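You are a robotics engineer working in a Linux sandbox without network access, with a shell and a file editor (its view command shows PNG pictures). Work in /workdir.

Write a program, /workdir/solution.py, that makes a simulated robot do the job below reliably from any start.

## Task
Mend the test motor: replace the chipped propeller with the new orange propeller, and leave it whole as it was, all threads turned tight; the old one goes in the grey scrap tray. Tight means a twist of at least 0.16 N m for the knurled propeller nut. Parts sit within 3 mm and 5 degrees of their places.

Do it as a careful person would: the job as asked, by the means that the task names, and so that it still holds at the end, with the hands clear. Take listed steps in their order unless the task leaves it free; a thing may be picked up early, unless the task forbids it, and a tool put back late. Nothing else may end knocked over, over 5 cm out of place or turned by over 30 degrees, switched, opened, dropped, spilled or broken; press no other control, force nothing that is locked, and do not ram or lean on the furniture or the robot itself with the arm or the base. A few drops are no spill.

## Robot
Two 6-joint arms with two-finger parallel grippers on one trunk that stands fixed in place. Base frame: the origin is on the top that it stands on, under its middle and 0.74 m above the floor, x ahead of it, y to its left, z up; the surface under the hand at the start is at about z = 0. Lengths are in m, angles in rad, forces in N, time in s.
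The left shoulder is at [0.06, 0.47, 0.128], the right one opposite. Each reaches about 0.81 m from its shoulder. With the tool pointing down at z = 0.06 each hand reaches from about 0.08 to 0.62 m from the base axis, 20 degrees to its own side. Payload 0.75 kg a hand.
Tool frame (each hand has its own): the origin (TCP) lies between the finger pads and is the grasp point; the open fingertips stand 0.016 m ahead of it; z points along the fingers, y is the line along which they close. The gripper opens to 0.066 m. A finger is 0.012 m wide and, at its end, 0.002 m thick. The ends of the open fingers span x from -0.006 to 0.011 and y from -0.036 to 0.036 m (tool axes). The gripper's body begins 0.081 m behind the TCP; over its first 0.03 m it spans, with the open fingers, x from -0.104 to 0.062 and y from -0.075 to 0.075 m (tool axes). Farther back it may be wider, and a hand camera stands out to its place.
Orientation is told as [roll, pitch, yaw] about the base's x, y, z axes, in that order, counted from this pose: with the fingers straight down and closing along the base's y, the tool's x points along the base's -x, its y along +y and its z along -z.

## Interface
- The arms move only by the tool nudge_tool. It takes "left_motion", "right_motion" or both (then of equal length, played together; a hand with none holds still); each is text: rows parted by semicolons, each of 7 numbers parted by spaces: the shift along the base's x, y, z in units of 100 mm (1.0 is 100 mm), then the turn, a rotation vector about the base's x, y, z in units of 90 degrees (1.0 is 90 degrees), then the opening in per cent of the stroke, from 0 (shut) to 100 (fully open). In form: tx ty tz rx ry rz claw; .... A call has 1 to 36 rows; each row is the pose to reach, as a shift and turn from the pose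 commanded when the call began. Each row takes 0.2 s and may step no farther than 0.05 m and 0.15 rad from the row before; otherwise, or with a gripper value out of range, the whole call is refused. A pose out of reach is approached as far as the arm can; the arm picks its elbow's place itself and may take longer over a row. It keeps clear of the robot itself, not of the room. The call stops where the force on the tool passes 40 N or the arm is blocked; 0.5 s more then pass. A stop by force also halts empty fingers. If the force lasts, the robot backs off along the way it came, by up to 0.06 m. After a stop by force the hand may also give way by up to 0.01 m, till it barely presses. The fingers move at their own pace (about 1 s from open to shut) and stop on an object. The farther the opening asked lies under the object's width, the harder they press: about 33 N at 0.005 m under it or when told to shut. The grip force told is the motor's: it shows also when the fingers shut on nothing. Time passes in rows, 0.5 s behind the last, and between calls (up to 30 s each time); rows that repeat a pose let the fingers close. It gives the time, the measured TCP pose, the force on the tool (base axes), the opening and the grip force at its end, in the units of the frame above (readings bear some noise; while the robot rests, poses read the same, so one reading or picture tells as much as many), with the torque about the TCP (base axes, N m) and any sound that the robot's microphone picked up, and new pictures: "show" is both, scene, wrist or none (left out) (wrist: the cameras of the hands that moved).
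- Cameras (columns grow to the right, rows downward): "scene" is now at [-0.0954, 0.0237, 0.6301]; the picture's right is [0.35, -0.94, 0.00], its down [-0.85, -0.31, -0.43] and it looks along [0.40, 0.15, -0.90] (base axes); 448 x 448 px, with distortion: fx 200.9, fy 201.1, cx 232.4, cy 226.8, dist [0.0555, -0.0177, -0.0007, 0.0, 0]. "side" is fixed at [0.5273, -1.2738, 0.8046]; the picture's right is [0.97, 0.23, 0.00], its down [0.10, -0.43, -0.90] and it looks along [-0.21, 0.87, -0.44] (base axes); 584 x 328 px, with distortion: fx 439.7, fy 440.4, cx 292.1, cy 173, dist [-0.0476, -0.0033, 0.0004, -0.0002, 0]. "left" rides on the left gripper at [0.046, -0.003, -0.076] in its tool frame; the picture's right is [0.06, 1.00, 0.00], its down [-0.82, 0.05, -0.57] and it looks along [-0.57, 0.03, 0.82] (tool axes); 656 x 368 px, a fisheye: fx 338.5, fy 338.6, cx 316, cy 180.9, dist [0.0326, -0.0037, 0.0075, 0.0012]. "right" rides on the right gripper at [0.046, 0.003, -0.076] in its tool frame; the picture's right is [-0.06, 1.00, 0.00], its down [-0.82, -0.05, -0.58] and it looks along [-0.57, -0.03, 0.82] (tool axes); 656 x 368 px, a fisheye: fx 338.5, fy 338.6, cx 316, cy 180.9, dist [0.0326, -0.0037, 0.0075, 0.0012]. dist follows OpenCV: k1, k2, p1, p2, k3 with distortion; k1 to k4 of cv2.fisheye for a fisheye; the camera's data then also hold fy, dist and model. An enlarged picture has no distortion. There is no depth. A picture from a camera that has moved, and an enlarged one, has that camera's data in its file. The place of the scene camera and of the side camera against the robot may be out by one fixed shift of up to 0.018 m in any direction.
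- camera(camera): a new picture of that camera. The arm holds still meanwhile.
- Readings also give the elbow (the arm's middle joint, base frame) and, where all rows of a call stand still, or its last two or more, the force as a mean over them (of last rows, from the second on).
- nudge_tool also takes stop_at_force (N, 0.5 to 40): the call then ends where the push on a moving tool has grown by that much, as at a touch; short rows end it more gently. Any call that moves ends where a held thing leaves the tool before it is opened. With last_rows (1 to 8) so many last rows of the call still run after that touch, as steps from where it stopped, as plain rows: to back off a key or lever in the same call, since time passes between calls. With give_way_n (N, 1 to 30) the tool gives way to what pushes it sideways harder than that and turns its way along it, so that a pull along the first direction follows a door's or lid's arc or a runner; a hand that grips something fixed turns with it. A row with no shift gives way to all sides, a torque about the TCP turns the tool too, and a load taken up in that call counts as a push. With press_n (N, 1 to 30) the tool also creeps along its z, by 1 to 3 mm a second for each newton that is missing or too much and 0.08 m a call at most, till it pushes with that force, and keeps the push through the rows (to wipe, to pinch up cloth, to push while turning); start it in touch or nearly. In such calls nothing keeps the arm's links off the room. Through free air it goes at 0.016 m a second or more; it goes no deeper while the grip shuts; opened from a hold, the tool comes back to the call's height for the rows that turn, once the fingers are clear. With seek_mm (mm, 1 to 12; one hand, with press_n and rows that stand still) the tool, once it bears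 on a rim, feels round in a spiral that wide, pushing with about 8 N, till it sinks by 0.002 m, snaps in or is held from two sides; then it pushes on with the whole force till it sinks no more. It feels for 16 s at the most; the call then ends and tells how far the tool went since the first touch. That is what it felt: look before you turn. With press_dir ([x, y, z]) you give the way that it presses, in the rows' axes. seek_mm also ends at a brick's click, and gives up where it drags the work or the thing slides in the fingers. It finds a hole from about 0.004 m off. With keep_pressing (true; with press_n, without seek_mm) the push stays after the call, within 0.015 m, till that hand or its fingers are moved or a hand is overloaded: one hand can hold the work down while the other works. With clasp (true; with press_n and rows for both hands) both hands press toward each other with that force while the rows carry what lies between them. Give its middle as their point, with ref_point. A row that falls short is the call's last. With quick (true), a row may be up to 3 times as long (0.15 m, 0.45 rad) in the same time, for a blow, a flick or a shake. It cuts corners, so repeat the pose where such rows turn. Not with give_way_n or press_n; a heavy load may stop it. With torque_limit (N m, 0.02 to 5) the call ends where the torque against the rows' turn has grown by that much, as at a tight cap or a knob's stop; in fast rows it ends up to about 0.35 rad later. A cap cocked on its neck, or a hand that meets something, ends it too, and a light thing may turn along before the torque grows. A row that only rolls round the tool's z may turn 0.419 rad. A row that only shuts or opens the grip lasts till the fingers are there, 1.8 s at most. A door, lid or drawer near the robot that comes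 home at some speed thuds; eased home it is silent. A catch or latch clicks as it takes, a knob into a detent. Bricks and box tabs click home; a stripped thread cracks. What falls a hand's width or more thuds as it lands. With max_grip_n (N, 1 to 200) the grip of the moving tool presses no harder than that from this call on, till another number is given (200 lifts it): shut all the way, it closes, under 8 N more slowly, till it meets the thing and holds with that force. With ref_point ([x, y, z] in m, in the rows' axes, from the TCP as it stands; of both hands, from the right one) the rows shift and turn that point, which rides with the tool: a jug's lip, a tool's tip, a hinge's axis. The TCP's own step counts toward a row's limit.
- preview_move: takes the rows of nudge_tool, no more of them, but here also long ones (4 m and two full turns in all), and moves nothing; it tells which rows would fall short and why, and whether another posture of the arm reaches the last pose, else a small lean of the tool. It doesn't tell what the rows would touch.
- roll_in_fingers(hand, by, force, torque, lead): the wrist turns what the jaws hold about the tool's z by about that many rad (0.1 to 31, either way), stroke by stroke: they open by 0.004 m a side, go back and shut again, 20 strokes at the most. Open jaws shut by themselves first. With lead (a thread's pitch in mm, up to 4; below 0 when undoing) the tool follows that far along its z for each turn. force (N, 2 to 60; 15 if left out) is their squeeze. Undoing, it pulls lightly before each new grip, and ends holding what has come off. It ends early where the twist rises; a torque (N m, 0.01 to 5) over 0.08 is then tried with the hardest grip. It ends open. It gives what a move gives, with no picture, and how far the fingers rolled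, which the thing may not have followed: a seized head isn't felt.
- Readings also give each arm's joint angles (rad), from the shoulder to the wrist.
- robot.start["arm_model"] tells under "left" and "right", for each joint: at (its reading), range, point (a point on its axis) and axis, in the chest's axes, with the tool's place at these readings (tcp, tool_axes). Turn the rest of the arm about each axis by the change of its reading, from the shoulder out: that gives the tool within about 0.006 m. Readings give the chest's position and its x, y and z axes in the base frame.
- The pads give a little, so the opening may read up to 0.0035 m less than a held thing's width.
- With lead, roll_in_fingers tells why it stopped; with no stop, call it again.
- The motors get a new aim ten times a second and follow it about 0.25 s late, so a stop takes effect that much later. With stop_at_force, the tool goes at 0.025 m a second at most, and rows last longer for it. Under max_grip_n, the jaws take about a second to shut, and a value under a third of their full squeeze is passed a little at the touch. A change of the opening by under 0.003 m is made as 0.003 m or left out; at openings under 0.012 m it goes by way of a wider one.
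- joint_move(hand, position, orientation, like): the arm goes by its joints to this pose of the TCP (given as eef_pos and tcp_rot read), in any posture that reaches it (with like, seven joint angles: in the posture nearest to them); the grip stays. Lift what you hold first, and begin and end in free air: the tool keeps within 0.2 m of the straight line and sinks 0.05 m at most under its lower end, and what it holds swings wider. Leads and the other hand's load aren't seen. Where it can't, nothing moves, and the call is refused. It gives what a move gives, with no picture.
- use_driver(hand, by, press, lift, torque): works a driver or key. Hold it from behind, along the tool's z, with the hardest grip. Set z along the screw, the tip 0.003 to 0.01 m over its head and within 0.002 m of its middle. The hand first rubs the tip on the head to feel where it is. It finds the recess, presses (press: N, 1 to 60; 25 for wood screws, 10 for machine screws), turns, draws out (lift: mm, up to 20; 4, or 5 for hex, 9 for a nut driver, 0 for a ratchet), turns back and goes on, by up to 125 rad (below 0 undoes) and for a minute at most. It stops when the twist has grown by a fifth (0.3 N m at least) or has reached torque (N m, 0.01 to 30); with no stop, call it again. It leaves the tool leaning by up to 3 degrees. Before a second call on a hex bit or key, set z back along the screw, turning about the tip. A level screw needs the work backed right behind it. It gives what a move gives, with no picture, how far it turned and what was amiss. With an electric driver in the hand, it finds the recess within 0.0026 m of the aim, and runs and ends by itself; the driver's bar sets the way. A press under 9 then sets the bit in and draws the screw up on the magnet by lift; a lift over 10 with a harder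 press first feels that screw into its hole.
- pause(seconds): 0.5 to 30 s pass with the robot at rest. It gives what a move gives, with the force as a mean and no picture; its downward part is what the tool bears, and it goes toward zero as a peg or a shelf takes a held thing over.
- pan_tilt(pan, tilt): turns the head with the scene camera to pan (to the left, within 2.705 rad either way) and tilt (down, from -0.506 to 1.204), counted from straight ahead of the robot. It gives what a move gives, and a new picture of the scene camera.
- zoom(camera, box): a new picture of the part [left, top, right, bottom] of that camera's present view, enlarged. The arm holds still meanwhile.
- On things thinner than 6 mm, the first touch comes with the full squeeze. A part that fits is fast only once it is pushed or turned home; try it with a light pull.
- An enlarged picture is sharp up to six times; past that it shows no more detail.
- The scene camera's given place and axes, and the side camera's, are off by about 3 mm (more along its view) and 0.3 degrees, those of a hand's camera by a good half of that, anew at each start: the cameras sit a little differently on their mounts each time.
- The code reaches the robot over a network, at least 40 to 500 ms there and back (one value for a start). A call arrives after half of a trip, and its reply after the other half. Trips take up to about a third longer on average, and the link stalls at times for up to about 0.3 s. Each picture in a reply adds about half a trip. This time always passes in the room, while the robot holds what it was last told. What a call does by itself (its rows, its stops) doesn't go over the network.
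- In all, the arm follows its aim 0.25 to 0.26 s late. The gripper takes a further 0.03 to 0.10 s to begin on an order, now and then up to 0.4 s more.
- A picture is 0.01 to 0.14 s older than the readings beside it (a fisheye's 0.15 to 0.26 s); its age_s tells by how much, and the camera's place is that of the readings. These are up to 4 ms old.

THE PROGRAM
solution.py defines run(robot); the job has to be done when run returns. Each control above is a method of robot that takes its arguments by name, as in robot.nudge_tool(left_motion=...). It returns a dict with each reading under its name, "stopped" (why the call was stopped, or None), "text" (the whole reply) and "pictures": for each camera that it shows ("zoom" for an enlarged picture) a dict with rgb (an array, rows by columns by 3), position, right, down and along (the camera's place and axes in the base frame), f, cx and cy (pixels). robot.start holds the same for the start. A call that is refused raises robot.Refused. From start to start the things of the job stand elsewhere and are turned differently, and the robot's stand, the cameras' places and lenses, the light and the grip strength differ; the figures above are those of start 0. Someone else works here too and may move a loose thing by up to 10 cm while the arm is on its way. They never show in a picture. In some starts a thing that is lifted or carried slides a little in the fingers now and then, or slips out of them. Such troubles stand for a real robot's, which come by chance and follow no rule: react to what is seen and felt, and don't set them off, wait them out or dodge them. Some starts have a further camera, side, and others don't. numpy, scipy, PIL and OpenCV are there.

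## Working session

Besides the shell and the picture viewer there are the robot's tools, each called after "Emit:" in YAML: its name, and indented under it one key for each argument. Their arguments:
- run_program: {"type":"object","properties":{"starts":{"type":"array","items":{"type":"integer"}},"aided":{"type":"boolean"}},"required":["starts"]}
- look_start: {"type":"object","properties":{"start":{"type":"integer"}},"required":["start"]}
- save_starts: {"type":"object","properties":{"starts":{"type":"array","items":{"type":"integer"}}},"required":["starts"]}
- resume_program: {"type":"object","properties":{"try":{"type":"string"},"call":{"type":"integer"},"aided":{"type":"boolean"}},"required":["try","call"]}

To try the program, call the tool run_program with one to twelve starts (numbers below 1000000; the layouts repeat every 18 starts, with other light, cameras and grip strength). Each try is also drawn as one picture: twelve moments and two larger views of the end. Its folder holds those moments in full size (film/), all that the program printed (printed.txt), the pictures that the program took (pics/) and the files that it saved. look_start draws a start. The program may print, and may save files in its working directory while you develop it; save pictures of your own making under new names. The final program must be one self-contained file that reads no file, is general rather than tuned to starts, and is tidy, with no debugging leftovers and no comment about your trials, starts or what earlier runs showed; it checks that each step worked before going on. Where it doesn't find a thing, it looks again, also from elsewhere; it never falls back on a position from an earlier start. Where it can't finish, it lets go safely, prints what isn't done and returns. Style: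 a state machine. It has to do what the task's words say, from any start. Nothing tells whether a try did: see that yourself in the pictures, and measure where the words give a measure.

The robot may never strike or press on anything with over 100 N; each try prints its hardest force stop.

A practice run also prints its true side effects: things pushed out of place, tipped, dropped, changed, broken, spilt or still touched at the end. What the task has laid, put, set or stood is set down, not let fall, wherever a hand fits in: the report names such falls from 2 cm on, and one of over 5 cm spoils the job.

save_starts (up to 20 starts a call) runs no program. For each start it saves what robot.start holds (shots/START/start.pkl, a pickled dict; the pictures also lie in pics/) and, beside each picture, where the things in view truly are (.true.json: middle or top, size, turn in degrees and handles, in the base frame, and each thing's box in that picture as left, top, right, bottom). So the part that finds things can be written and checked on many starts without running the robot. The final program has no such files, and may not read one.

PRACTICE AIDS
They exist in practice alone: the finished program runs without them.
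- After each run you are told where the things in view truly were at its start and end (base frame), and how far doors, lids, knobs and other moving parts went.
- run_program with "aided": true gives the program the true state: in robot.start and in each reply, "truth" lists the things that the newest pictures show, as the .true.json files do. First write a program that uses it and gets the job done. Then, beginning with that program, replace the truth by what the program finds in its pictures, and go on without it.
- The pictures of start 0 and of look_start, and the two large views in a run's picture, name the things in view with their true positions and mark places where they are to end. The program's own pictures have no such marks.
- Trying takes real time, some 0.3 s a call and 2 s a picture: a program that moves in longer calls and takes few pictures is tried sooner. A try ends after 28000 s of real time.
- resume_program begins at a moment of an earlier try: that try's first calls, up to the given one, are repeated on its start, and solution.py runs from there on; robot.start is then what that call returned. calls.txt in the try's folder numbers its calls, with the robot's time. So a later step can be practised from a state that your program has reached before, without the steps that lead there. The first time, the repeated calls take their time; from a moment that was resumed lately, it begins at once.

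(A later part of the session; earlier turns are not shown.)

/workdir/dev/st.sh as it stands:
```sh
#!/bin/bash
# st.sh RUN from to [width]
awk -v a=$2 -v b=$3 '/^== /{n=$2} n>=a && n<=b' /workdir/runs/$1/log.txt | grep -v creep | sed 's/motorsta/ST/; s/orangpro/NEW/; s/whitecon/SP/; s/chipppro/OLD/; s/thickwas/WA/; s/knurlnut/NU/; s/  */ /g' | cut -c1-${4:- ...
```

```bash
cd /workdir/dev; ./st.sh 051_start133 6 9 170 | sed 's/\[NEW.*\[OLD[^]]*\]//' | head -90; grep -h "settle\|grip.* 0.0 " ../runs/051_start131/log.txt | head -32 | sed 's/  */ /g' | cut -c1-100 | paste - -
```

```text
== 6 t=186.6 TURN_OVER nut [ST [315. 146. 61.] -25 0]  -25 0] [WA [315. 146. 93.] -25 0] [NU [315.
 tipspot [325. 368. 0.] 315
 approach [325. 368. 0.] [332.3 -0.2]
 look 200.8 True [19.9 0.3 -0.2] [ 4.9 -0.6 -3.1] tcp [321.5 368. 95.8]
 look 203.8 True [19. -1.2 -0.4] [ 4.2 -0.4 -4. ] tcp [326.1 365.8 42.7]
 find nut [324.4 366.6 33.4] d [-0. 0.1 -3.4] 0.89
 tilt [-0. -0. 0.] -0.1
 hold True [1.8 0.1 9.3] 0.3
 slide 206.1 True [ 0.5 -0.1 0.1] z 29.2 F [ 1.4 -0.1 4.1]
 slide 207.7 True [-0.1 -0.4 0.1] z 23.7 F [ 1. -1.6 4.1]
 grip 208.8 42.0 42.5 tcp [326.5 367.6 23.6] F [-2.9 0.6 0.8]
 look 221.4 True [ 8.1 -5.2 -8.8] [ 2.8 3.6 -2.5] tcp [231.2 445.7 140.9]
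 look 224.9 True [ 10.1 -11.6 -7.3] [ 3.1 1. -4.6] tcp [300.8 378.2 93.3]
 find nut [323.7 367.4 14. ] d [-1.4 -1. 0. ] 0.99
 sink 0.7
 settle 240.0 [ 22.2 -5.8 -45.4]
 slide 307.2 False [ 60.9 -12.1 -586. ] z 604.6 F [-3.6 0.3 -4.7]
!! TURN_OVER (nut): the fingers met something
== 7 t=308.3 TAKE_OFF washer [ST [315. 146. 61.] -25 0]  -25 0] [WA [315. 146. 93.] -25 0] [NU [30
 settle 345.9 [ 56.7 -4.7 -51. ]
 look 347.1 True [24.1 -4. 0.3] [ 3.1 -3.9 -1.3] tcp [286.8 154.6 208.9]
 tip [331.3 141.3] d [-0.2 -0. ] 0.99
 blades 154.6 0.5
 settle 366.4 [ 53.5 -6.5 -53.9]
 slide 430.8 False [ 75.2 -43.3 -361.1] z 472.2 F [ -4.5 4.7 -10.5]
!! TAKE_OFF (washer): the fingers met something
== 8 t=431.8 TAKE_OFF washer [ST [315. 146. 61.] -25 0]  -25 0] [WA [315. 146. 93.] -25 0] [NU [30
 settle 455.3 [ 53.9 -6.9 -54.1]
 look 456.4 True [24.1 -2.9 -1. ] [ 3.2 -3.8 -1.4] tcp [275. 150.4 202.8]
 tip [331.3 141.3] d [-0. -0.] 0.99
 blades 154.6 0.5
 settle 476.0 [ 52.3 -5.7 -54.7]
 slide 540.4 False [ 73.7 -42.8 -358. ] z 469.1 F [ -3.4 6.3 -11. ]
!! TAKE_OFF (washer): the fingers met something
== 9 t=541.5 TAKE_OFF washer [ST [315. 146. 61.] -25 0]  -25 0] [WA [315. 146. 93.] -25 0] [NU [30
 settle 564.7 [ 52.4 -6.4 -54.1]
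 look 565.8 True [24.4 -2.9 -0.7] [ 3.2 -3.8 -1.4] tcp [276.9 148.9 204.3]
 tip [331.4 141.4] d [0.2 0.1] 0.99
 blades 154.6 0.5
 settle 585.2 [ 52.4 -7. -53.8]
 slide 650.8 False [ 75.4 -43.1 -358.6] z 469.7 F [ -3.8 7.7 -17.8]
!! TAKE_OFF (washer): the fingers met something
 settle 25.2 [-0.8 0.9 0. ]	 settle 28.1 [ 0.5 -0.4 -0.4]
 settle 36.8 [ 0.4 -0.6 -0.4]	 grip 39.4 0.0 37.7 tcp [404.4 47.6 112.3] F [-4. 6.5 -0.4]
 settle 73.4 [0.6 0.2 0.4]	 settle 80.0 [ 0.7 0.4 -1.2]
 grip 82.2 0.0 24.3 tcp [404.4 45. 116.5] F [-3.3 5.8 -0.8]	 settle 94.8 [-0.2 0.2 -0.3]
 grip 96.0 0.0 24.4 tcp [406. 44. 116.7] F [-3. 5. 0.6]	 settle 106.7 [-0.4 0.2 0.6]
 grip 108.3 0.0 25.1 tcp [405.2 44.7 116.7] F [ 4.5 -4.7 3.7]	 settle 119.2 [ 0.4 -0.4 0.2]
 grip 120.9 0.0 25.3 tcp [404.6 44.7 118.6] F [-3.2 4.5 0.1]	 settle 137.9 [-2.2 1.3 -2.2]
 grip 139.5 0.0 24.4 tcp [408.2 42.7 125.2] F [-4.2 4.9 0.3]	 settle 153.1 [ 0.2 -0.2 -0.2]
 settle 161.1 [-0.2 0.7 0.6]	 grip 163.6 0.0 24.7 tcp [405.8 43.4 117.9] F [ 9.1 -10. 8.1]
 settle 174.5 [ 0.5 0.2 -1.3]	 grip 176.1 0.0 25.1 tcp [405.3 44.1 122.3] F [ 7. -5.5 4.5]
 settle 192.3 [-0.7 0.4 0.4]	 grip 194.0 0.0 25.2 tcp [405.4 43.9 122.2] F [ 8.2 -9.7 5.1]
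 settle 206.9 [-0.5 0.3 0. ]	 grip 208.6 0.0 25.4 tcp [406.3 43.3 123.6] F [-5.2 8. 0.9]
 settle 233.5 [ 0.5 -1.1 -3.6]	 settle 234.6 [ 0.5 -0.5 0. ]
 settle 242.1 [ 0.1 -0.4 0.9]	 grip 243.6 0.0 24.6 tcp [404.4 46.4 124.2] F [-4.9 6.7 0.6]
 settle 293.7 [-0.4 -0.2 -0.1]	 settle 296.3 [ 0. -0.5 -0.6]
 grip 297.7 0.0 24.3 tcp [351.4 326.8 17.1] F [-0.3 -1. 0.2]	 settle 339.0 [ 0.5 0.4 -0.1]
```

```bash
cd /workdir/dev; grep "^==\|^!!\|BLIND" ../runs/051_start137/log.txt | sed 's/motorsta/ST/; s/orangpro/NEW/; s/whitecon/SP/; s/chipppro/OLD/; s/thickwas/WA/; s/knurlnut/NU/; s/  */ /g; s/\[ST.*\[OLD[^]]*\]//' | cut -c1-150 | sed -n '1p;14,34p'; grep -B14 "left the tool; the commanded pose is now the measured one)" ../runs/051_start137/log.txt | grep -v creep | sed 's/  */ /g' | cut -c1-130
```

```text
 BLIND True
== 13 t=458.4 PICK_UP washer  179 0] [NU [388. 407. 7.] 11 180] [WA [468. 409. 4.] 40 0]
!! PICK_UP (washer): it is not where it was
== 14 t=483.8 SEARCH washer  179 0] [NU [388. 407. 7.] 11 180] [WA [481. 357. 4.] 50 0]
== 15 t=500.6 PICK_UP washer  179 0] [NU [388. 407. 7.] 11 180] [WA [481. 357. 4.] 50 0]
== 16 t=520.2 PUT_ON washer  179 0] [NU [388. 407. 7.] 11 180] [WA [481. 359. 166.] 49 1]
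!! PUT_ON (washer): a move was stopped (stopped in row 9 (left hand): the held thing left the tool; the commanded pose is now the measured one)
== 17 t=531.6 SEARCH washer  179 0] [NU [388. 407. 7.] 11 180] [WA [356. 260. 4.] 165 180]
== 18 t=556.6 PICK_UP washer  179 0] [NU [388. 407. 7.] 11 180] [WA [356. 260. 4.] 165 180]
== 19 t=574.7 SET_ASIDE washer  179 0] [NU [388. 407. 7.] 11 180] [WA [371. 294. 170.] 166 179]
== 20 t=597.4 PICK_UP washer  179 0] [NU [388. 407. 7.] 11 180] [WA [467. 406. 4.] -45 180]
== 21 t=617.7 PUT_ON washer  179 0] [NU [388. 407. 7.] 11 180] [WA [467. 407. 169.] -45 180]
!! PUT_ON (washer): it does not go onto the shaft
== 22 t=650.1 SET_ASIDE washer  179 0] [NU [388. 407. 7.] 11 180] [WA [343. 160. 171.] -146 160]
== 23 t=672.9 PICK_UP washer  179 0] [NU [388. 407. 7.] 11 180] [WA [469. 407. 6.] -49 166]
== 24 t=690.0 PUT_ON washer  179 0] [NU [388. 407. 7.] 11 180] [WA [470. 410. 167.] -62 180]
== 25 t=731.8 PICK_UP nut  179 0] [NU [388. 407. 7.] 11 180] [WA [345. 160. 93.] -147 180]
== 26 t=755.7 PUT_ON nut  179 0] [NU [388. 408. 172.] 11 180] [WA [345. 160. 93.] -147 180]
!! PUT_ON (nut): it does not go onto the shaft
== 27 t=799.4 SET_ASIDE nut  179 0] [NU [344. 163. 172.] -144 180] [WA [345. 160. 93.] -147 180]
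== 28 t=820.2 PICK_UP nut  179 0] [NU [345. 406. 7.] 22 180] [WA [345. 160. 93.] -147 180]
== 29 t=838.4 PUT_ON nut  179 0] [NU [346. 407. 170.] 22 179] [WA [345. 160. 93.] -147 180]
 look 506.1 True [15.9 -4.9 1.5] [1.2 0.9 0.5] tcp [512.8 352.7 149.7]
 find washer [497.9 353.4 8. ] d [-0.6 1.5 0. ] 0.97
 approach [497.9 353.4 0. ] [183.3 0. ]
 look 510.3 True [15.7 -4.6 1.6] [1.2 0.9 0.2] tcp [495.8 352.6 38.6]
 find washer [497.7 352.3 8. ] d [-0.3 -1.1 -0. ] 0.9
 settle 511.5 [-0.4 0.9 0.5]
 slide 513.9 True [-1.2 0.3 -0.6] z 22.7 F [-10.3 1.2 -0.1]
 settle 515.4 [-0.4 -0.1 -0.6]
 grip 517.4 0.0 21.7 tcp [494.5 352.3 20.6] F [-0.9 0.7 0.3]
== 16 t=520.2 PUT_ON washer [motorsta [344. 160. 61.] -71 0] [orangpro [345. 161. 83.] 109 0] [whitecon [470. 259. 24.] -88 0] [ch
 SOUND 528.2 heard: thud {'heard': 'thud'}
 STOP 528.2 nudge_tool stopped in row 9 (left hand): the held thing left the tool; the commanded pose is now the measured one
!! PUT_ON (washer): a move was stopped (stopped in row 9 (left hand): the held thing left the tool; the commanded pose is now the 
--
 look 824.8 True [17.6 -4.4 1.4] [1. 0.8 0.3] tcp [359.8 416.7 149.6]
 find nut [361.4 400.9 14. ] d [ 0.1 -0.5 0. ] 0.98
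 approach [361.4 400.9 0. ] [275. 0.]
 look 828.8 True [17.4 -4.3 1.6] [1. 0.8 0. ] tcp [361.5 398.5 45.7]
 find nut [362.3 401.1 14. ] d [0.9 0.2 0. ] 0.93
 sink 23.3
 settle 828.8 [ 1. -0.3 0. ]
 slide 831.9 True [-0.2 0.1 0.3] z 21.8 F [ 1.3 -0.9 4.1]
 settle 834.2 [-0.3 0.7 -0.1]
 grip 835.6 0.0 24.3 tcp [363. 397.6 20.4] F [ 0.9 -0.4 -0.2]
== 29 t=838.4 PUT_ON nut [motorsta [344. 160. 61.] -71 0] [orangpro [345. 161. 83.] 109 0] [whitecon [470. 259. 24.] -88 0] [chipp
 SOUND 843.2 heard: thud {'heard': 'thud'}
 STOP 843.2 nudge_tool stopped in row 19 (left hand): the held thing left the tool; the commanded pose is now the measured one
!! PUT_ON (nut): a move was stopped (stopped in row 19 (left hand): the held thing left the tool; the commanded pose is now the me
```

```bash
cd /workdir/dev; wc -l sol/*; cat build.sh; cat sol/p0_head.py sol/p5_arm.py
```

```text
   86 sol/p0_head.py
   94 sol/p1_view.py
  112 sol/p2_grid.py
   72 sol/p3_edges.py
  196 sol/p4_find.py
  256 sol/p5_arm.py
  107 sol/p6_eyes.py
  808 sol/p7_job.py
 1731 total
#!/bin/bash
# build.sh final | dev | RUN STATE
cd /workdir/dev
if [ "$1" = final ]; then cat sol/p*.py > ../solution.py; exit; fi
cat sol/p*.py dbg.py > ../solution.py
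if [ "$1" != dev ]; then
  sed -i "s#^RESUME = None#RESUME = '/workdir/runs/$1/state$2.pkl'#" ../solution.py
  T=$(grep "^== $2 t=" ../runs/$1/log.txt | sed 's/.* t=\([0-9.]*\).*/\1/')
  grep " $T s" ../runs/$1/calls.txt | tail -3
fi
python3 -m py_compile ../solution.py
if [ -n "$FAULT" ]; then python3 - <<'P'
import os
s=open('/workdir/solution.py').read()
open('/workdir/solution.py','w').write(s.replace('FAULT = None','FAULT = '+repr(open(os.environ['FAULT']).read())))
P
fi
"""Replace the chipped propeller of the test motor, with the left arm.

The grid of the cutting mat tells where the hand's camera truly is, so all places
are kept in the frame of that grid.  Lengths are in m, angles in rad, forces in N.
"""
import math
from collections import Counter
from dataclasses import dataclass
from enum import Enum, auto

import cv2
import numpy as np
from scipy.spatial.transform import Rotation

UP = np.array([0.0, 0.0, 1.0])
FINGERS_DOWN = np.diag([-1.0, 1.0, -1.0])


class Trouble(Exception):
    """A step did not work out."""


# ---------------------------------------------------------------- geometry

def turn_by(vector):
    return Rotation.from_rotvec(vector).as_matrix()


def turn_of(matrix):
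    return Rotation.from_matrix(matrix).as_rotvec()


def tool_axes(yaw, pitch=0.0):
    """The hand's camera looks toward yaw; pitch swings the fingertips that way, about their closing line."""
    return turn_by(yaw * UP) @ turn_by([0, -pitch, 0]) @ FINGERS_DOWN


def yaw_of(axes):
    return math.atan2(-axes[0, 1], axes[1, 1])


def pitch_of(axes):
    return math.atan2(-axes[2, 0], -axes[2, 2])


def heading(yaw):
    return np.array([math.cos(yaw), math.sin(yaw), 0.0])


def bearing(vector):
    return math.atan2(vector[1], vector[0])


def nearest(angle, to=0.0, period=2 * math.pi):
    return to + (angle - to + period / 2) % period - period / 2


def at(place, z):
    return np.array([place[0], place[1], z], float)


def apart(a, b):
    return math.hypot(a[0] - b[0], a[1] - b[1])


def box_gap(points, place, yaw, box):
    """How far the nearest point is from a level box (half length, half width, bottom, top); below zero inside."""
    half_length, half_width, bottom, top = box
    local = (points - at(place, place[2] + (bottom + top) / 2)) @ turn_by(yaw * UP)
    beyond = np.abs(local) - [half_length, half_width, (top - bottom) / 2]
    return float(np.min(np.linalg.norm(np.maximum(beyond, 0), axis=1) + np.minimum(beyond.max(1), 0)))


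def robust_fit(residuals, scale, prior, start=None):
    """Least squares that shrugs off outliers; the unknowns are drawn toward zero by their prior."""
    pull = 1 / np.asarray(prior, float) ** 2
    x = np.zeros(len(pull)) if start is None else np.array(start, float)
    for k in range(8):
        r = residuals(x)
        slope = np.column_stack([(residuals(x + 1e-5 * e) - r) / 1e-5 for e in np.eye(len(x))])
        weight = 1 / (1 + (r / (scale * max(1.0, 4 / (1 + k)))) ** 2) ** 2 / scale ** 2
        weighted = (slope * weight[:, None]).T
        x -= np.linalg.solve(weighted @ slope + np.diag(pull), weighted @ r + pull * x)
    return x, residuals(x)


# ---------------------------------------------------------------- the arm

JOINTS = [0, 1, 3, 4, 5, 6]
SHOULDER, ELBOW, ROLL = 1, 2, 5
ROLL_RANGE = 3.03
FULL_GAP = 0.066
STRETCH = 0.585          # the wrist's distance from the shoulder up to which the arm steers well
HAND_LENGTH = 0.2        # from the wrist to the TCP


class Arm:
    """An arm steered by its joints, so that their sag and friction can be made up for.

    place and axes are the tool's true pose: the reading with the error that the camera last showed.
    """

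    def __init__(self, robot, side):
        self.robot, self.side = robot, side
        model = robot.start["arm_model"][side]
        chest, frame = np.array(robot.start["chest position"]), np.array(robot.start["chest axes"]).T
        self.pivots = chest + np.array(model["point"])[JOINTS] @ frame.T
        self.hinges = np.array(model["axis"])[JOINTS] @ frame.T
        self.hinges /= np.linalg.norm(self.hinges, axis=1, keepdims=True)
        self.rest, self.ranges = np.array(model["at"])[JOINTS], np.array(model["range"])[JOINTS].T
        self.rest_place = chest + frame @ model["tcp"]
        self.rest_axes = Rotation.from_matrix(frame @ np.array(model["tool_axes"]).T).as_matrix()
        self.shoulder = self.pivots[SHOULDER]
        self.place_error, self.axes_error = np.zeros(3), np.eye(3)
        self.learnt_lag = np.zeros((2, 6))
        self.opening, self.heard = 100, ""
        self.least_width = -1.0              # under this the fingers have lost what they carry
        self.note(robot.start)
        self.aim = None

    def note(self, reply):
        def read(name):
            return np.array(reply[f"{self.side}_{name}"], float)

        self.read_place = read("eef_pos")
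        self.read_axes = Rotation.from_euler("xyz", read("tcp_rot")).as_matrix() @ FINGERS_DOWN
        self.joints = self.solve(self.read_place, self.read_axes, read("joint angles")[JOINTS])
        self.force, self.twist = read("force"), float(read("wrist_torque")[2])
        self.width, self.still = float(read("gripper_width")), False
        self.heard += str(reply.get("heard") or "")

    def come_to_rest(self):
        """Pictures are older than their readings, so they are taken only once the arm has stood for a while."""
        if not self.still:
            self.note(self.robot.pause(seconds=0.5))
            self.still = True

    @property
    def place(self):
        return self.read_place + self.place_error

    @property
    def axes(self):
        return self.axes_error @ self.read_axes

    def forward(self, joints):
        """The tool's place and axes, and their slopes, at these joint angles."""
        axes, shift, pivots, hinges = np.eye(3), np.zeros(3), [], []
        for pivot, hinge, change in zip(self.pivots, self.hinges, joints - self.rest):
            pivots.append(axes @ pivot + shift)
            hinges.append(axes @ hinge)
            turn = turn_by(hinge * change)
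            shift, axes = shift + axes @ (pivot - turn @ pivot), axes @ turn
        place = axes @ self.rest_place + shift
        return place, axes @ self.rest_axes, np.hstack([np.cross(hinges, place - np.array(pivots)), hinges]).T

    def solve(self, place, axes, joints):
        joints = joints.copy()
        for _ in range(40):
            here, facing, slopes = self.forward(joints)
            error = np.r_[place - here, turn_of(axes @ facing.T)]
            if np.abs(error).max() < 1e-6:
                break
            step = np.linalg.solve(slopes.T @ slopes + 1e-6 * np.eye(6), slopes.T @ error)
            joints += step * min(1.0, 0.2 / np.abs(step).max())
        return joints

    def posture(self, place, axes):
        """Joint angles that put the tool truly at this pose."""
        seed = self.joints.copy()
        seed[0] = -bearing(place - self.shoulder)
        seed[ROLL] = nearest(yaw_of(axes) + seed[0])
        return self.solve(place - self.place_error, self.axes_error.T @ axes, seed)

    def stretch(self, place, axes):
        """How far the wrist is from the shoulder at this pose."""
        wrist = place - self.place_error - HAND_LENGTH * self.axes_error.T @ axes[:, 2]
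        return float(np.linalg.norm(wrist - self.shoulder))

    def reaching(self, place, yaw, pitch=0.0, about=None, limit=STRETCH):
        """The tool's axes, with as little outward lean (about a level line) as brings the place within reach."""
        across = bearing(place - self.shoulder) - math.pi / 2
        hinge = heading(across if about is None else nearest(about, across, math.pi))
        for lean in np.arange(0, 0.7, 0.005):
            axes = turn_by(lean * hinge) @ tool_axes(yaw, pitch)
            if self.stretch(place, axes) < limit:
                return axes
        raise Trouble("a place is out of reach")

    def can_take(self, place, axes):
        """Whether a pose lies well within the arm's reach and the ranges of its joints."""
        if self.stretch(place, axes) > STRETCH:
            return False
        joints = self.posture(place, axes)
        return bool(np.all((joints > self.ranges[0] + 0.12) & (joints < self.ranges[1] - 0.12)))

    def roll_for(self, place, yaw):
        """The last joint's angle at which the tool has this yaw."""
        return nearest(yaw - bearing(place - self.shoulder))

    def lags(self, joints):
        """How far each joint's aim leads it when it moves backward (first row) or forward."""
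        far = apart(self.forward(joints)[0], self.shoulder) - 0.26
        sag = np.array([-0.7, -11 - 60 * far, -7.5, 0, 1.5, 0]) / 1000
        friction = np.array([2.9, 14 + 25 * far, 8.5, 2.5, 5, 3]) / 1000
        return np.array([sag - friction, sag + friction]) + self.learnt_lag

    def send(self, rows, **options):
        """Play rows of shift, turn and opening; gives why they were stopped, if they were."""
        text = ";".join(" ".join(f"{x:.6f}" for x in (*shift * 10, *turn / (math.pi / 2), opening))
                        for shift, turn, opening in rows)
        try:
            reply = self.robot.nudge_tool(**{f"{self.side}_motion": text}, **options)
        except self.robot.Refused as refusal:
            self.aim = None
            raise Trouble(f"a move was refused ({refusal})")
        self.note(reply)
        if reply["stopped"]:
            self.aim = None
        return reply["stopped"]

    def take_aim(self):
        """Make the commanded pose known again: a move by the joints to where the arm already is."""
        self.aim = self.joints + self.lags(self.joints).mean(0)
        place, axes, _ = self.forward(self.aim)
        try:
            self.note(self.robot.joint_move(
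                hand=self.side, position=place.tolist(), like=np.insert(self.aim, 2, 0).tolist(),
                orientation=Rotation.from_matrix(axes @ FINGERS_DOWN).as_euler("xyz").tolist()))
        except self.robot.Refused:
            self.aim = self.joints.copy()

    def follow(self, aims, openings=None, **options):
        """Aim the joints at these angles in turn, with rows between them where a step is too long."""
        if self.aim is None:
            self.take_aim()
        steps = []
        for before, aim, opening in zip([self.aim] + aims, aims, openings or [self.opening] * len(aims)):
            motion = self.forward((before + aim) / 2)[2] @ (aim - before)
            count = math.ceil(max(np.linalg.norm(motion[:3]) / 0.045, np.linalg.norm(motion[3:]) / 0.14, 1))
            steps += [(before + (aim - before) * k / count, opening) for k in range(1, count + 1)]
        for first in range(0, len(steps), 22):
            place, axes, _ = self.forward(self.aim)
            poses = [(*self.forward(aim)[:2], opening) for aim, opening in steps[first:first + 22]]
            self.aim = steps[first + len(poses) - 1][0]
            stopped = self.send([(p - place, turn_of(a @ axes.T), opening) for p, a, opening in poses], **options)
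            if stopped:
                raise Trouble(f"a move was stopped ({stopped})")
            if self.width < self.least_width:
                self.least_width = -1.0
                raise Trouble("it is no longer in the fingers")

    def sparing(self, move):
        """The same small move with the stiffest joints left still, where others can stand in."""
        slopes = self.forward(self.joints)[2] * np.array([5, 5, 1, 0.15, 0.15, 0.15])[:, None]
        free = np.ones(6, bool)
        for joint, least in ((SHOULDER, 0.004), (ELBOW, 0.002)):
            if abs(move[joint]) < least:
                free[joint] = False
                move[free] += np.linalg.lstsq(slopes[:, free], slopes[:, joint] * move[joint], rcond=None)[0]
                move[joint] = 0
        return np.where(np.abs(move) < np.array([0.0005, 0, 0, 0.0015, 0.0015, 0.004]), 0, move)

    def go(self, place, axes, pace=0.025):
        """Move the wrist along a straight line, each joint aimed ahead by its lag."""
        if self.aim is None:
            self.take_aim()
        start, goal = self.joints, self.posture(place, axes)
        if abs(goal[ROLL]) > ROLL_RANGE:
            raise Trouble("the wrist cannot turn that far")
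        move, path = goal - start, []
        (here, facing, _), (there, to_face, _) = self.forward(start), self.forward(goal)
        turn = abs(move[ROLL] - move[0]) + np.linalg.norm(to_face[:, 2] - facing[:, 2])
        count = math.ceil(max(np.linalg.norm(there - here) / pace, turn / 0.11, 1))
        for t in np.arange(1, count + 1) / count:
            between = self.forward(start + t * move)[1]
            wrist = (1 - t) * (here - HAND_LENGTH * facing[:, 2]) + t * (there - HAND_LENGTH * to_face[:, 2])
            path.append(self.solve(wrist + HAND_LENGTH * between[:, 2], between, start + t * move))
        if count == 1:
            path = [start + self.sparing(move)]
        aims, lag = [], self.aim - start
        for before, joints in zip([start] + path, path):
            lags, way = self.lags(joints), np.sign(np.round(joints - before, 4))
            resting = 0.8 * np.clip(lag, *lags) + 0.2 * lags.mean(0)
            lag = np.where(way == 0, resting, np.where(way > 0, lags[1], lags[0]))
            aims.append(joints + lag)
        self.follow(aims)
        missed = np.clip(path[-1] - self.joints, -0.006, 0.006) * (0.45 if count == 1 else 0.2)
        self.learnt_lag = np.clip(self.learnt_lag + np.array([way < 0, way > 0]) * missed, -0.015, 0.015)

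    def settle(self, place, axes, within=0.0005, height=0.001, tries=8):
        """Move till the tool is that near to a pose."""
        for _ in range(tries):
            if (apart(place, self.place) < within and abs(place[2] - self.place[2]) < height
                    and np.linalg.norm(turn_of(axes @ self.axes.T)) < 0.012 + 5 * within):
                return
            self.go(place, axes, pace=0.01)

    def slide(self, place, axes, step=0.003):
        """Go up or down in short, steered steps; gives False where something is in the way."""
        way, learnt, stalls = np.sign(place[2] - self.place[2]), self.learnt_lag.copy(), 0
        for _ in range(40):
            height = self.place[2]
            left = (place[2] - height) * way
            if left < 0.0007:
                return True
            self.go(at(place, height + way * min(step, left)), axes)
            resistance = -way * self.force[2]
            stalls = stalls + 1 if resistance > 11 and (self.place[2] - height) * way < 0.4 * min(step, left) else 0
            if stalls > 1 or resistance > 22:
                break
        self.learnt_lag = learnt
        return False

    def press(self, force, until):
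        """Push down harder and harder, up to a force, till that sound is heard; then draw back."""
        depth, stopped = 0.0, None
        while not stopped and until not in self.heard and self.force[2] < force and depth < 0.06:
            step = 0.002 if self.force[2] < 15 else 0.0012
            depth, stopped = depth + step, self.send([(-step * UP, np.zeros(3), self.opening)])
        self.send([((depth + 0.012) * k / 4 * UP, np.zeros(3), self.opening) for k in range(1, 5)])
        self.aim = None

    def grip(self, gap, force=15):
        """Work the fingers, with the arm aimed so that it neither pushes nor sinks meanwhile."""
        if self.aim is None:
            self.take_aim()
        lags, before = self.lags(self.joints), self.opening
        aim = self.joints + np.clip(self.aim - self.joints, *(0.3 * lags + 0.7 * lags.mean(0)))
        self.opening, self.least_width = min(100.0, 100 * gap / FULL_GAP), -1.0
        self.follow([aim, aim], [before, self.opening], max_grip_n=force)

    def roll(self, to, pace=0.41, **options):
        """Turn the last joint alone to that angle; gives why it stopped short, if it did."""
        if self.aim is None:
            self.take_aim()
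        angle = to - self.aim[ROLL]
        turn, count = self.forward(self.aim)[2][3:, ROLL] * angle, max(1, math.ceil(abs(angle) / pace))
        self.aim = np.r_[self.aim[:ROLL], to]
        return self.send([(np.zeros(3), turn * k / count, self.opening) for k in range(1, count + 1)], **options)
```

```bash
cd /workdir/dev; sed -n 1,420p sol/p7_job.py
```

```text
# ---------------------------------------------------------------- the job

REST = np.array([0.26, 0.42, 0.30])
OTHER_REST = np.array([0.28, -0.42, 0.28])
PINCH = np.array([0.003, 0.0, 0.0174])   # the fingertips' middle, in the tool's axes
TRAVEL_HEIGHT, HOVER_HEIGHT = 0.185, 0.15
STROKE_END = 2.85
NUT_GRIP = 0.004                         # the TCP's height over the nut's top while turning it
NUT_RUN = 0.008                          # how far the nut rises till it is off the thread
THREAD_PITCH = 0.00125
TIGHT, TIGHT_AIM = 0.17, 0.19            # N m
BLADES_TRUE = math.radians(3)
FULL_GRIP = 200
LEANS = (0.0, -0.2, 0.2, -0.4, 0.4, -0.6, 0.6)
TIP_BACK, TIP_FORTH = -0.66, 0.87        # how far the hand can pitch with its fingertips on the table
PATIENCE = 10                            # how often one step is begun at the most

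ORANGE = 0.005, (0, 0), (0.77, 9)        # the radius at which a tint is read, its least and its most
BRASS = 0.007, (0.55, 0), (9, 0.62)
STEEL = 0.007, (0.72, 0.62), (9, 9)
MOTOR_BOXES = ((PLATE_HALF, PLATE_HALF, 0, PLATE_TOP), (0.035, 0.035, 0, 0.08), (0.015, 0.075, 0, 0.065),
               (0.116, 0.013, 0.076, 0.09), (0.014, 0.014, 0, SHAFT_TIP))


def hand_points(gap):
    """Points on the fingers and on the gripper's body, in the tool's axes."""
    fingers = [PINCH + [i * (0.005 + 0.2 * back), j * (gap / 2 + k * min(0.002 + 0.5 * back, 0.042)), -back]
               for back in np.arange(0, 0.1, 0.01) for i in (-1, 0, 1) for j in (-1, 1) for k in (0, 0.5, 1)]
    body = [[x, y, z] for x in np.linspace(-0.104, 0.07, 9) for y in np.linspace(-0.075, 0.075, 8) for z in (-0.08, -0.11)]
    return np.array(fingers), np.array(body)


def pinching(underside, axes):
    """The tool's place at which the fingertips hold a part, their corners just clear of what it lies on."""
    return underside + max(0.0027, 0.001 + 0.006 * abs(axes[2, 0])) * UP - axes @ PINCH


@dataclass(eq=False)
class Part:
    name: str
    height: float
    width: float
    seat: float              # height of its underside on the motor
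    rings: tuple             # radii of the edges on its top
    tint: tuple
    squeeze: float           # the grip's force while it is carried
    place: np.ndarray = None  # the middle of its underside, while it lies about
    yaw: float = 0.0
    balked: tuple = ()       # yaws at which the fingers met something beside it

    @property
    def has_blades(self):
        return "propeller" in self.name

    @property
    def box(self):
        return 0.116 if self.has_blades else self.width / 2, self.width / 2, 0, self.height

    def find(self, view, guess, span, slack=0.0, cell=0.00025):
        """The middle of its top near a guess, and how well it fits."""
        if not self.rings:
            return find_spinner(view, guess, span, slack)
        return find_ring(view, self.rings, guess, span, slack, cell)

    def recognise(self, view, guess, span, slack=0.0, cell=0.00025):
        """The same, but a thing of another colour fits less well."""
        top, score = self.find(view, guess, span, slack, cell)
        if self.tint:
            radius, least, most = self.tint
            tint = tint_round(view, top, radius)
            score *= 1 if np.all((least < tint) & (tint < most)) else 0.65
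        return top, score


class State(Enum):
    SURVEY = auto()
    UNSCREW = auto()
    TAKE_OFF = auto()
    SET_ASIDE = auto()
    SCRAP = auto()
    PICK_UP = auto()
    TURN_OVER = auto()
    PUT_ON = auto()
    SCREW_ON = auto()
    SNAP_ON = auto()
    SEARCH = auto()
    INSPECT = auto()
    DONE = auto()


class Job:
    """The state machine.  Each state's method notes what it achieved; the next state follows from that."""

    def __init__(self, robot):
        self.robot, self.arm = robot, Arm(robot, "left")
        self.eyes = Eyes(robot, self.arm)
        self.old = Part("chipped propeller", 0.012, 0.025, 0.077, (0.0074, 0.0111), ORANGE, 20)
        self.new = Part("new propeller", 0.012, 0.025, 0.077, (0.0074, 0.0111), ORANGE, 20)
        self.washer = Part("washer", 0.008, 0.023, 0.089, (0.0043, 0.0105), STEEL, 20)
        self.nut = Part("nut", 0.014, 0.026, 0.097, (0.0043, 0.012), BRASS, FULL_GRIP)
        self.spinner = Part("spinner", 0.048, 0.039, 0.091, (), (), 15)
        self.on_motor = [self.old, self.washer, self.nut, self.spinner]
        self.wanted = [self.new, self.washer, self.nut, self.spinner]
        self.nut_state, self.nut_rise, self.turns_undone = "tight", 0.0, 0.0
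        self.stand = self.blade_yaw = self.stance = self.plan = self.tray = None
        self.held = self.hold = self.hold_pitch = self.hold_skew = self.lost = None
        self.surveyed = self.scrapped = self.snapped = self.inspected = False
        self.awkward = self.crooked = self.nut_upside_down = False
        self.visits = Counter()

    # ---- the machine

    def next_step(self):
        stripping = self.old in self.on_motor or self.crooked or (self.nut_upside_down and self.nut in self.on_motor)
        if not self.surveyed:
            return State.SURVEY, None
        if self.lost:
            return State.SEARCH, self.lost
        if self.held is self.old:
            return State.SCRAP, self.old
        if self.held is self.nut and self.nut_upside_down:
            return State.TURN_OVER, self.nut
        if self.held:
            return (State.SET_ASIDE if stripping or self.awkward else State.PUT_ON), self.held
        if stripping:
            top = self.on_motor[-1]
            return (State.UNSCREW if top is self.nut and self.nut_state != "free" else State.TAKE_OFF), top
        if not self.scrapped:
            return State.PICK_UP, self.old
        if self.nut in self.on_motor and self.nut_state != "tight":
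            return State.SCREW_ON, self.nut
        if self.on_motor != self.wanted:
            return State.PICK_UP, self.wanted[len(self.on_motor)]
        if not self.snapped:
            return State.SNAP_ON, self.spinner
        return (State.DONE if self.inspected else State.INSPECT), None

    def work(self):
        while True:
            state, part = self.next_step()
            if state is State.DONE:
                print("The motor is mended.")
                return
            self.visits[state, part] += 1
            if self.visits[state, part] > PATIENCE:
                return self.give_up()
            try:
                getattr(self, state.name.lower())(part)
            except (Trouble, self.robot.Refused, np.linalg.LinAlgError) as trouble:
                print(f"{state.name}{f' ({part.name})' if part else ''}: {trouble}")
                self.recover()

    def recover(self):
        """Get clear after a trouble, and note whether what was held is still there."""
        arm = self.arm
        for _ in range(2):
            try:
                arm.come_to_rest()
                if self.held and not self.holds(self.held):
                    self.lost, self.held = self.held, None
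                    self.lost.place = at(arm.place + arm.axes @ self.hold, 0)
                if not self.held and arm.opening == 0:
                    arm.grip(max(arm.width + 0.012, 0.04))
                self.rise()
                return
            except Trouble as trouble:
                print(f"While getting clear: {trouble}")

    def give_up(self):
        try:
            if self.held:
                self.set_aside(self.held)
            self.rest()
        except Trouble as trouble:
            print(f"While getting clear: {trouble}")
        undone = [f"the {part.name} is not on the motor" for part in self.wanted if part not in self.on_motor]
        undone += ["the chipped propeller is not in the tray"] * (not self.scrapped)
        undone += ["the propeller is not straight"] * self.crooked
        undone += ["the nut is not tight"] * (self.nut_state != "tight")
        undone += ["the spinner has not snapped home"] * (not self.snapped)
        print("Not done: " + "; ".join(undone or ["the last check failed"]) + ".")

    # ---- getting about

    def rise(self, height=TRAVEL_HEIGHT):
        arm = self.arm
        if arm.place[2] < height - 0.01:
            place = at(arm.place, height)
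            arm.go(place, arm.reaching(place, yaw_of(arm.axes), pitch_of(arm.axes)), pace=0.015)

    def travel(self, place, yaw, pitch=0.0, about=None):
        """Up, across and down to a pose."""
        arm = self.arm
        self.rise()
        over = at(place, max(place[2], TRAVEL_HEIGHT))
        arm.go(over, arm.reaching(over, yaw, pitch, about))
        if place[2] < TRAVEL_HEIGHT:
            arm.go(place, arm.reaching(place, yaw, pitch, about))

    def hover(self, part, yaw, pitch, short=0.0):
        """Stand off from a part that lies about, the fingers pointing at it or somewhat short of it."""
        along = tool_axes(yaw, pitch)[:, 2]
        self.travel(part.place + along * (HOVER_HEIGHT - part.place[2]) / along[2] - short * heading(yaw), yaw, pitch)

    def back_away(self):
        """Draw the hand back along its fingers, and up."""
        arm = self.arm
        place = arm.place - 0.1 * arm.axes[:, 2]
        if abs(pitch_of(arm.axes)) > 0.25 and arm.can_take(place, arm.axes):
            arm.go(place, arm.axes, pace=0.015)
        self.rise()

    def rest(self):
        self.travel(REST + at(self.arm.place_error, 0), 0.0)

    def mat_in_view(self, place, yaw):
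        """The share of free mat in what the hand's camera would show from over a place."""
        ahead, aside = np.meshgrid(np.linspace(-0.02, 0.2, 12), np.linspace(-0.14, 0.14, 15))
        points = at(place, 0) + ahead[..., None] * heading(yaw) + aside[..., None] * heading(yaw + math.pi / 2)
        cells = (points[..., 1::-1] - [self.plan.y[0, 0], self.plan.x[0, 0]]) / self.plan.cell
        return float(np.mean(sample(self.plan.room, cells) > 0))

    def lying_about(self, but):
        return [part for part in (self.old, *self.wanted) if part.place is not None and part is not but]

    def obstacles(self, part):
        """The place, yaw and size of boxes round all that is in the way to a part."""
        middle, along = at(self.tray[0], 0), self.tray[1]
        walls = [(middle + TRAY_HALVES[k % 2] * heading(along + k * math.pi / 2), along + k * math.pi / 2,
                  (0.002, TRAY_HALVES[1 - k % 2], 0, TRAY_RIM)) for k in range(4)]
        motor = [(self.stand, self.blade_yaw, box) for box in MOTOR_BOXES[self.on_plate(part.place):]]
        return walls + motor + [(other.place, other.yaw, other.box) for other in self.lying_about(part)]

    def clearance(self, part, axes):
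        """The open hand's least gaps on its way to a part: to the things about, and to where the leaflet may lean."""
        place = pinching(part.place, axes)
        fingers, body = (np.vstack([place + (points - back * UP) @ axes.T for back in (0, 0.025, 0.05, 0.08)])
                         for points in hand_points(part.width + 0.022))
        hand = np.vstack([fingers, body])
        leaflet = self.eyes.mat[1, 0] - 0.035 + 0.6 * hand[:, 2] - hand[:, 0]
        return min(body[:, 2].min(), *(box_gap(hand, *box) for box in self.obstacles(part))), leaflet.min()

    def approach(self, part, skew, pitch, leans=(0.0,)):
        """The yaw and pitch at a part on the table: within reach, the hand clear of everything, the mat in view."""
        ways = []
        for yaw in part.yaw + skew + np.arange(0, 2 * math.pi, math.pi if part.has_blades else 0.2):
            for lean in leans:
                axes = tool_axes(yaw, pitch + lean)
                gap, behind = self.clearance(part, axes)
                merit = self.mat_in_view(part.place, yaw) + 150 * min(gap - 0.006, 0) + 20 * min(gap - 0.02, 0)
                merit += 40 * min(behind - 0.015, 0) - 0.5 * (lean != 0) - abs(lean)
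                merit -= sum(2 * math.cos(yaw - balked) ** 2 for balked in part.balked)
                ways.append((merit, gap, yaw, pitch + lean, axes))
        for _, gap, yaw, pitch, axes in sorted(ways, key=lambda way: -way[0]):
            if gap > -0.005 and self.arm.can_take(pinching(part.place, axes), axes):
                return yaw, pitch
        raise Trouble("the hand cannot get at that place")

    def choose_stance(self):
        """The yaw and pitch at which parts go on and off the motor: across the blades, within reach, the mat in view."""
        arm, high, stances = self.arm, at(self.stand, 0.15), []
        for skew in np.arange(-0.45, 0.46, 0.05):
            for yaw in (self.blade_yaw + skew, self.blade_yaw + skew + math.pi):
                pitches = [p for p in np.arange(0, -0.5, -0.01) if arm.stretch(high, tool_axes(yaw, p)) < STRETCH]
                if pitches and abs(arm.roll_for(high, yaw)) < STROKE_END:
                    stances.append((self.mat_in_view(high, yaw) + 3 * pitches[0] - 0.5 * abs(skew), yaw, pitches[0]))
        if not stances:
            raise Trouble("the motor is out of reach")
        self.stance = max(stances)[1:]

    def free_spot(self, part):
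        """A place on the mat, and a yaw, at which a part can be set down and picked up again."""
        plan, room = self.plan, self.plan.room
        for other in self.lying_about(part):
            for along in np.linspace(-0.11, 0.11, 9) if other.has_blades else [0]:
                room = np.minimum(room, plan.distance(other.place + along * heading(other.yaw)) - 0.02)
        from_stand, from_shoulder = plan.distance(self.stand), plan.distance(self.arm.shoulder + self.arm.place_error)
        shortfalls = (0.055 - room, 0.16 - from_stand, 0.28 - from_shoulder, from_shoulder - 0.5,
                      plan.x - self.eyes.mat[1, 0] + 0.07)
        merit = -sum(np.maximum(each, 0) for each in shortfalls) - 0.03 * from_stand + 0.03 * np.minimum(room, 0.08)
        reach = np.linspace(0, 0.11 * part.has_blades, 12)
        spots = [(*plan.best(merit - mean_over(room < 0.02, plan.cell, blade_points(yaw, reach))), yaw)
                 for yaw in np.arange(0, math.pi, 0.4)]
        return max(spots, key=lambda spot: spot[1])[::2]

    def tipping_spot(self, nut):
        """A place on the mat, and a yaw, at which the hand has room to tip the nut over."""
        plan, ways = self.plan, []
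        free = (plan.room > 0.02) & (plan.distance(self.arm.shoulder) > 0.26)
        for x, y, room in np.dstack([plan.x, plan.y, plan.room])[::9, ::9][free[::9, ::9]]:
            nut.place = at([x, y], 0)
            for yaw in np.arange(0, 2 * math.pi, math.pi / 8):
                turns = tool_axes(yaw, TIP_FORTH), tool_axes(yaw + math.pi, TIP_BACK), tool_axes(yaw)
                if all(min(self.clearance(nut, axes)) > 0.008 for axes in turns):
                    ways.append((self.mat_in_view(nut.place, yaw) + 20 * min(room, 0.05), nut.place, yaw, turns))
        for _, place, yaw, turns in sorted(ways, key=lambda way: -way[0]):
            if all(self.arm.can_take(pinching(place, axes), axes) for axes in turns):
                return place, yaw
        raise Trouble("there is no room to turn it over")

    # ---- seeing the work

    def see_shaft(self, span=0.008):
        """Bring the shaft's place up to date, from its tip or from the spinner; gives the picture."""
        if self.spinner in self.on_motor:
            view = self.eyes.look()
            top, score = self.spinner.find(view, self.top_on_motor(self.spinner), span)
            found = score > 0.55
        else:
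            view = self.eyes.close_up(at(self.stand, SHAFT_TIP - 0.004))
            top, score = find_ring(view, [TIP_RADIUS], at(self.stand, SHAFT_TIP), span, cell=0.00015)
            found = score > (0.6 if apart(top, self.stand) < 0.0025 else 0.78)
        if not found:
            self.surveyed = False
            raise Trouble("the motor does not show where it was")
        self.stand = at(top, 0)
        return view

    def see_blades(self, view):
        """Note whether the new propeller lies as the stand has it."""
        place, yaw, share = find_plate(view, self.stand, 0.002, self.blade_yaw)
        if share > 0.3 and apart(place, self.stand) < 0.003:
            self.blade_yaw = yaw
        blades, orange = blade_direction(view, at(self.stand, BLADE_HEIGHT))
        self.crooked = bool(orange > 0.3 and abs(nearest(blades - self.blade_yaw, 0, math.pi)) > BLADES_TRUE)
        if self.crooked:
            raise Trouble("the propeller is not straight")

    def on_plate(self, place):
        return box_gap(at(place, 0.001)[None], self.stand, self.blade_yaw, MOTOR_BOXES[0]) < 0

    def in_tray(self, place):
        return self.tray is not None and box_gap(at(place, 0)[None], *self.tray, (*TRAY_HALVES, -1, 1)) < 0

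    def on_floor(self, place):
        """A place brought down onto the table, the stand's plate or the tray's floor."""
        return at(place, PLATE_TOP if self.on_plate(place) else TRAY_FLOOR * self.in_tray(place))

    def sight(self, part):
        """Hover over a part that lies about and note how it lies; gives the way to it, if it shows."""
        skew = nearest(self.stance[0] - self.blade_yaw, 0, math.pi) * part.has_blades
        self.open_for(part)
        yaw, pitch = self.approach(part, skew, self.stance[1], LEANS)
        self.hover(part, yaw, pitch, 0.015)
        view = self.eyes.look()
        top, score = part.find(view, part.place + part.height * UP, 0.025, cell=0.0004)
        if score < 0.72:
            return None
        top = view.along_ray(top, self.on_floor(top)[2] + part.height)
        part.place = top - part.height * UP
        if part.has_blades:
            part.yaw = blade_direction(view, top - part.height / 2 * UP)[0]
        way = self.approach(part, skew, self.stance[1], LEANS)
        if abs(nearest(way[0] - yaw)) > 0.25 or way[1] != pitch:
            self.hover(part, *way)
        return way

    def mount(self, part):
        """Look whether a part lies on the shaft, on top of the others; if so, note it."""
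        if part is self.nut:
            self.nut_state, self.nut_rise = "free", NUT_RUN
        self.open_for(part)
        self.over_motor(0.165, *self.stance)
        view = self.eyes.look()
        close = self.eyes.close_up(self.top_on_motor(part))
        fit, *fit_without = (each.recognise(close if each.rings else view, self.top_on_motor(each), 0.006, 0.002)[1]
                             for each in [part] + self.on_motor[-1:])
        if fit < max(fit_without, default=0.6):
            return False
        self.on_motor.append(part)
        part.place = self.lost = None
        if self.new in self.on_motor:
            self.see_blades(view)
        return True

    def holds(self, part):
        return -0.004 < self.arm.width - part.width < 0.002

    def check_hold(self):
        """Note how the held part sits in the fingers; gives whether it sits well."""
        arm, part, view = self.arm, self.held, self.eyes.look()
        if not self.holds(part):
            raise Trouble("it is no longer in the fingers")
        guess = arm.place + arm.axes @ self.hold
        close = self.eyes.close_up(guess) if part.rings else view
        top, score = part.find(close, guess, 0.008, 0.004)
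        if score < 0.45:
            return False
        if part.has_blades:
            self.hold_skew = nearest(yaw_of(arm.axes) - blade_direction(view, top - 0.006 * UP)[0], 0, math.pi)
        self.hold = arm.axes.T @ (top - arm.place)
        return not part.rings or abs(ring_tilt(close, part.rings, top, -arm.axes[:, 1])[1]) < 0.075

    def tool_for(self, underside, axes):
        """Where the tool is when the middle of the held part's underside is at a place."""
        return underside + UP * self.held.height - axes @ self.hold

    def top_on_motor(self, part):
        return at(self.stand, part.seat + part.height + self.nut_rise * (part is self.nut))

    # ---- handling

    def open_for(self, part):
        if self.arm.width < part.width + 0.018:
            self.arm.grip(part.width + 0.022)

    def grasp(self, part, top, axes, yaw):
        """Come down round a part from just over it and close the fingers."""
        arm = self.arm
        place = pinching(top - UP * part.height, axes)
        arm.settle(at(place, arm.place[2]), axes, within=0.0012, height=0.004)
        if not arm.slide(place + 0.002 * UP, axes, step=0.008):
            part.balked += (yaw_of(axes),)
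            raise Trouble("the fingers met something")
        arm.settle(place, axes, within=0.0008)
        arm.grip(0, part.squeeze)
        if not self.holds(part):
            raise Trouble(f"the fingers closed to {arm.width * 1000:.0f} mm")
        self.held, self.hold, self.hold_pitch = part, arm.axes.T @ (top - arm.place) * [1, 0, 1], pitch_of(arm.axes)
        self.hold_skew, part.place, part.balked = nearest(yaw_of(arm.axes) - yaw, 0, math.pi), None, ()
```

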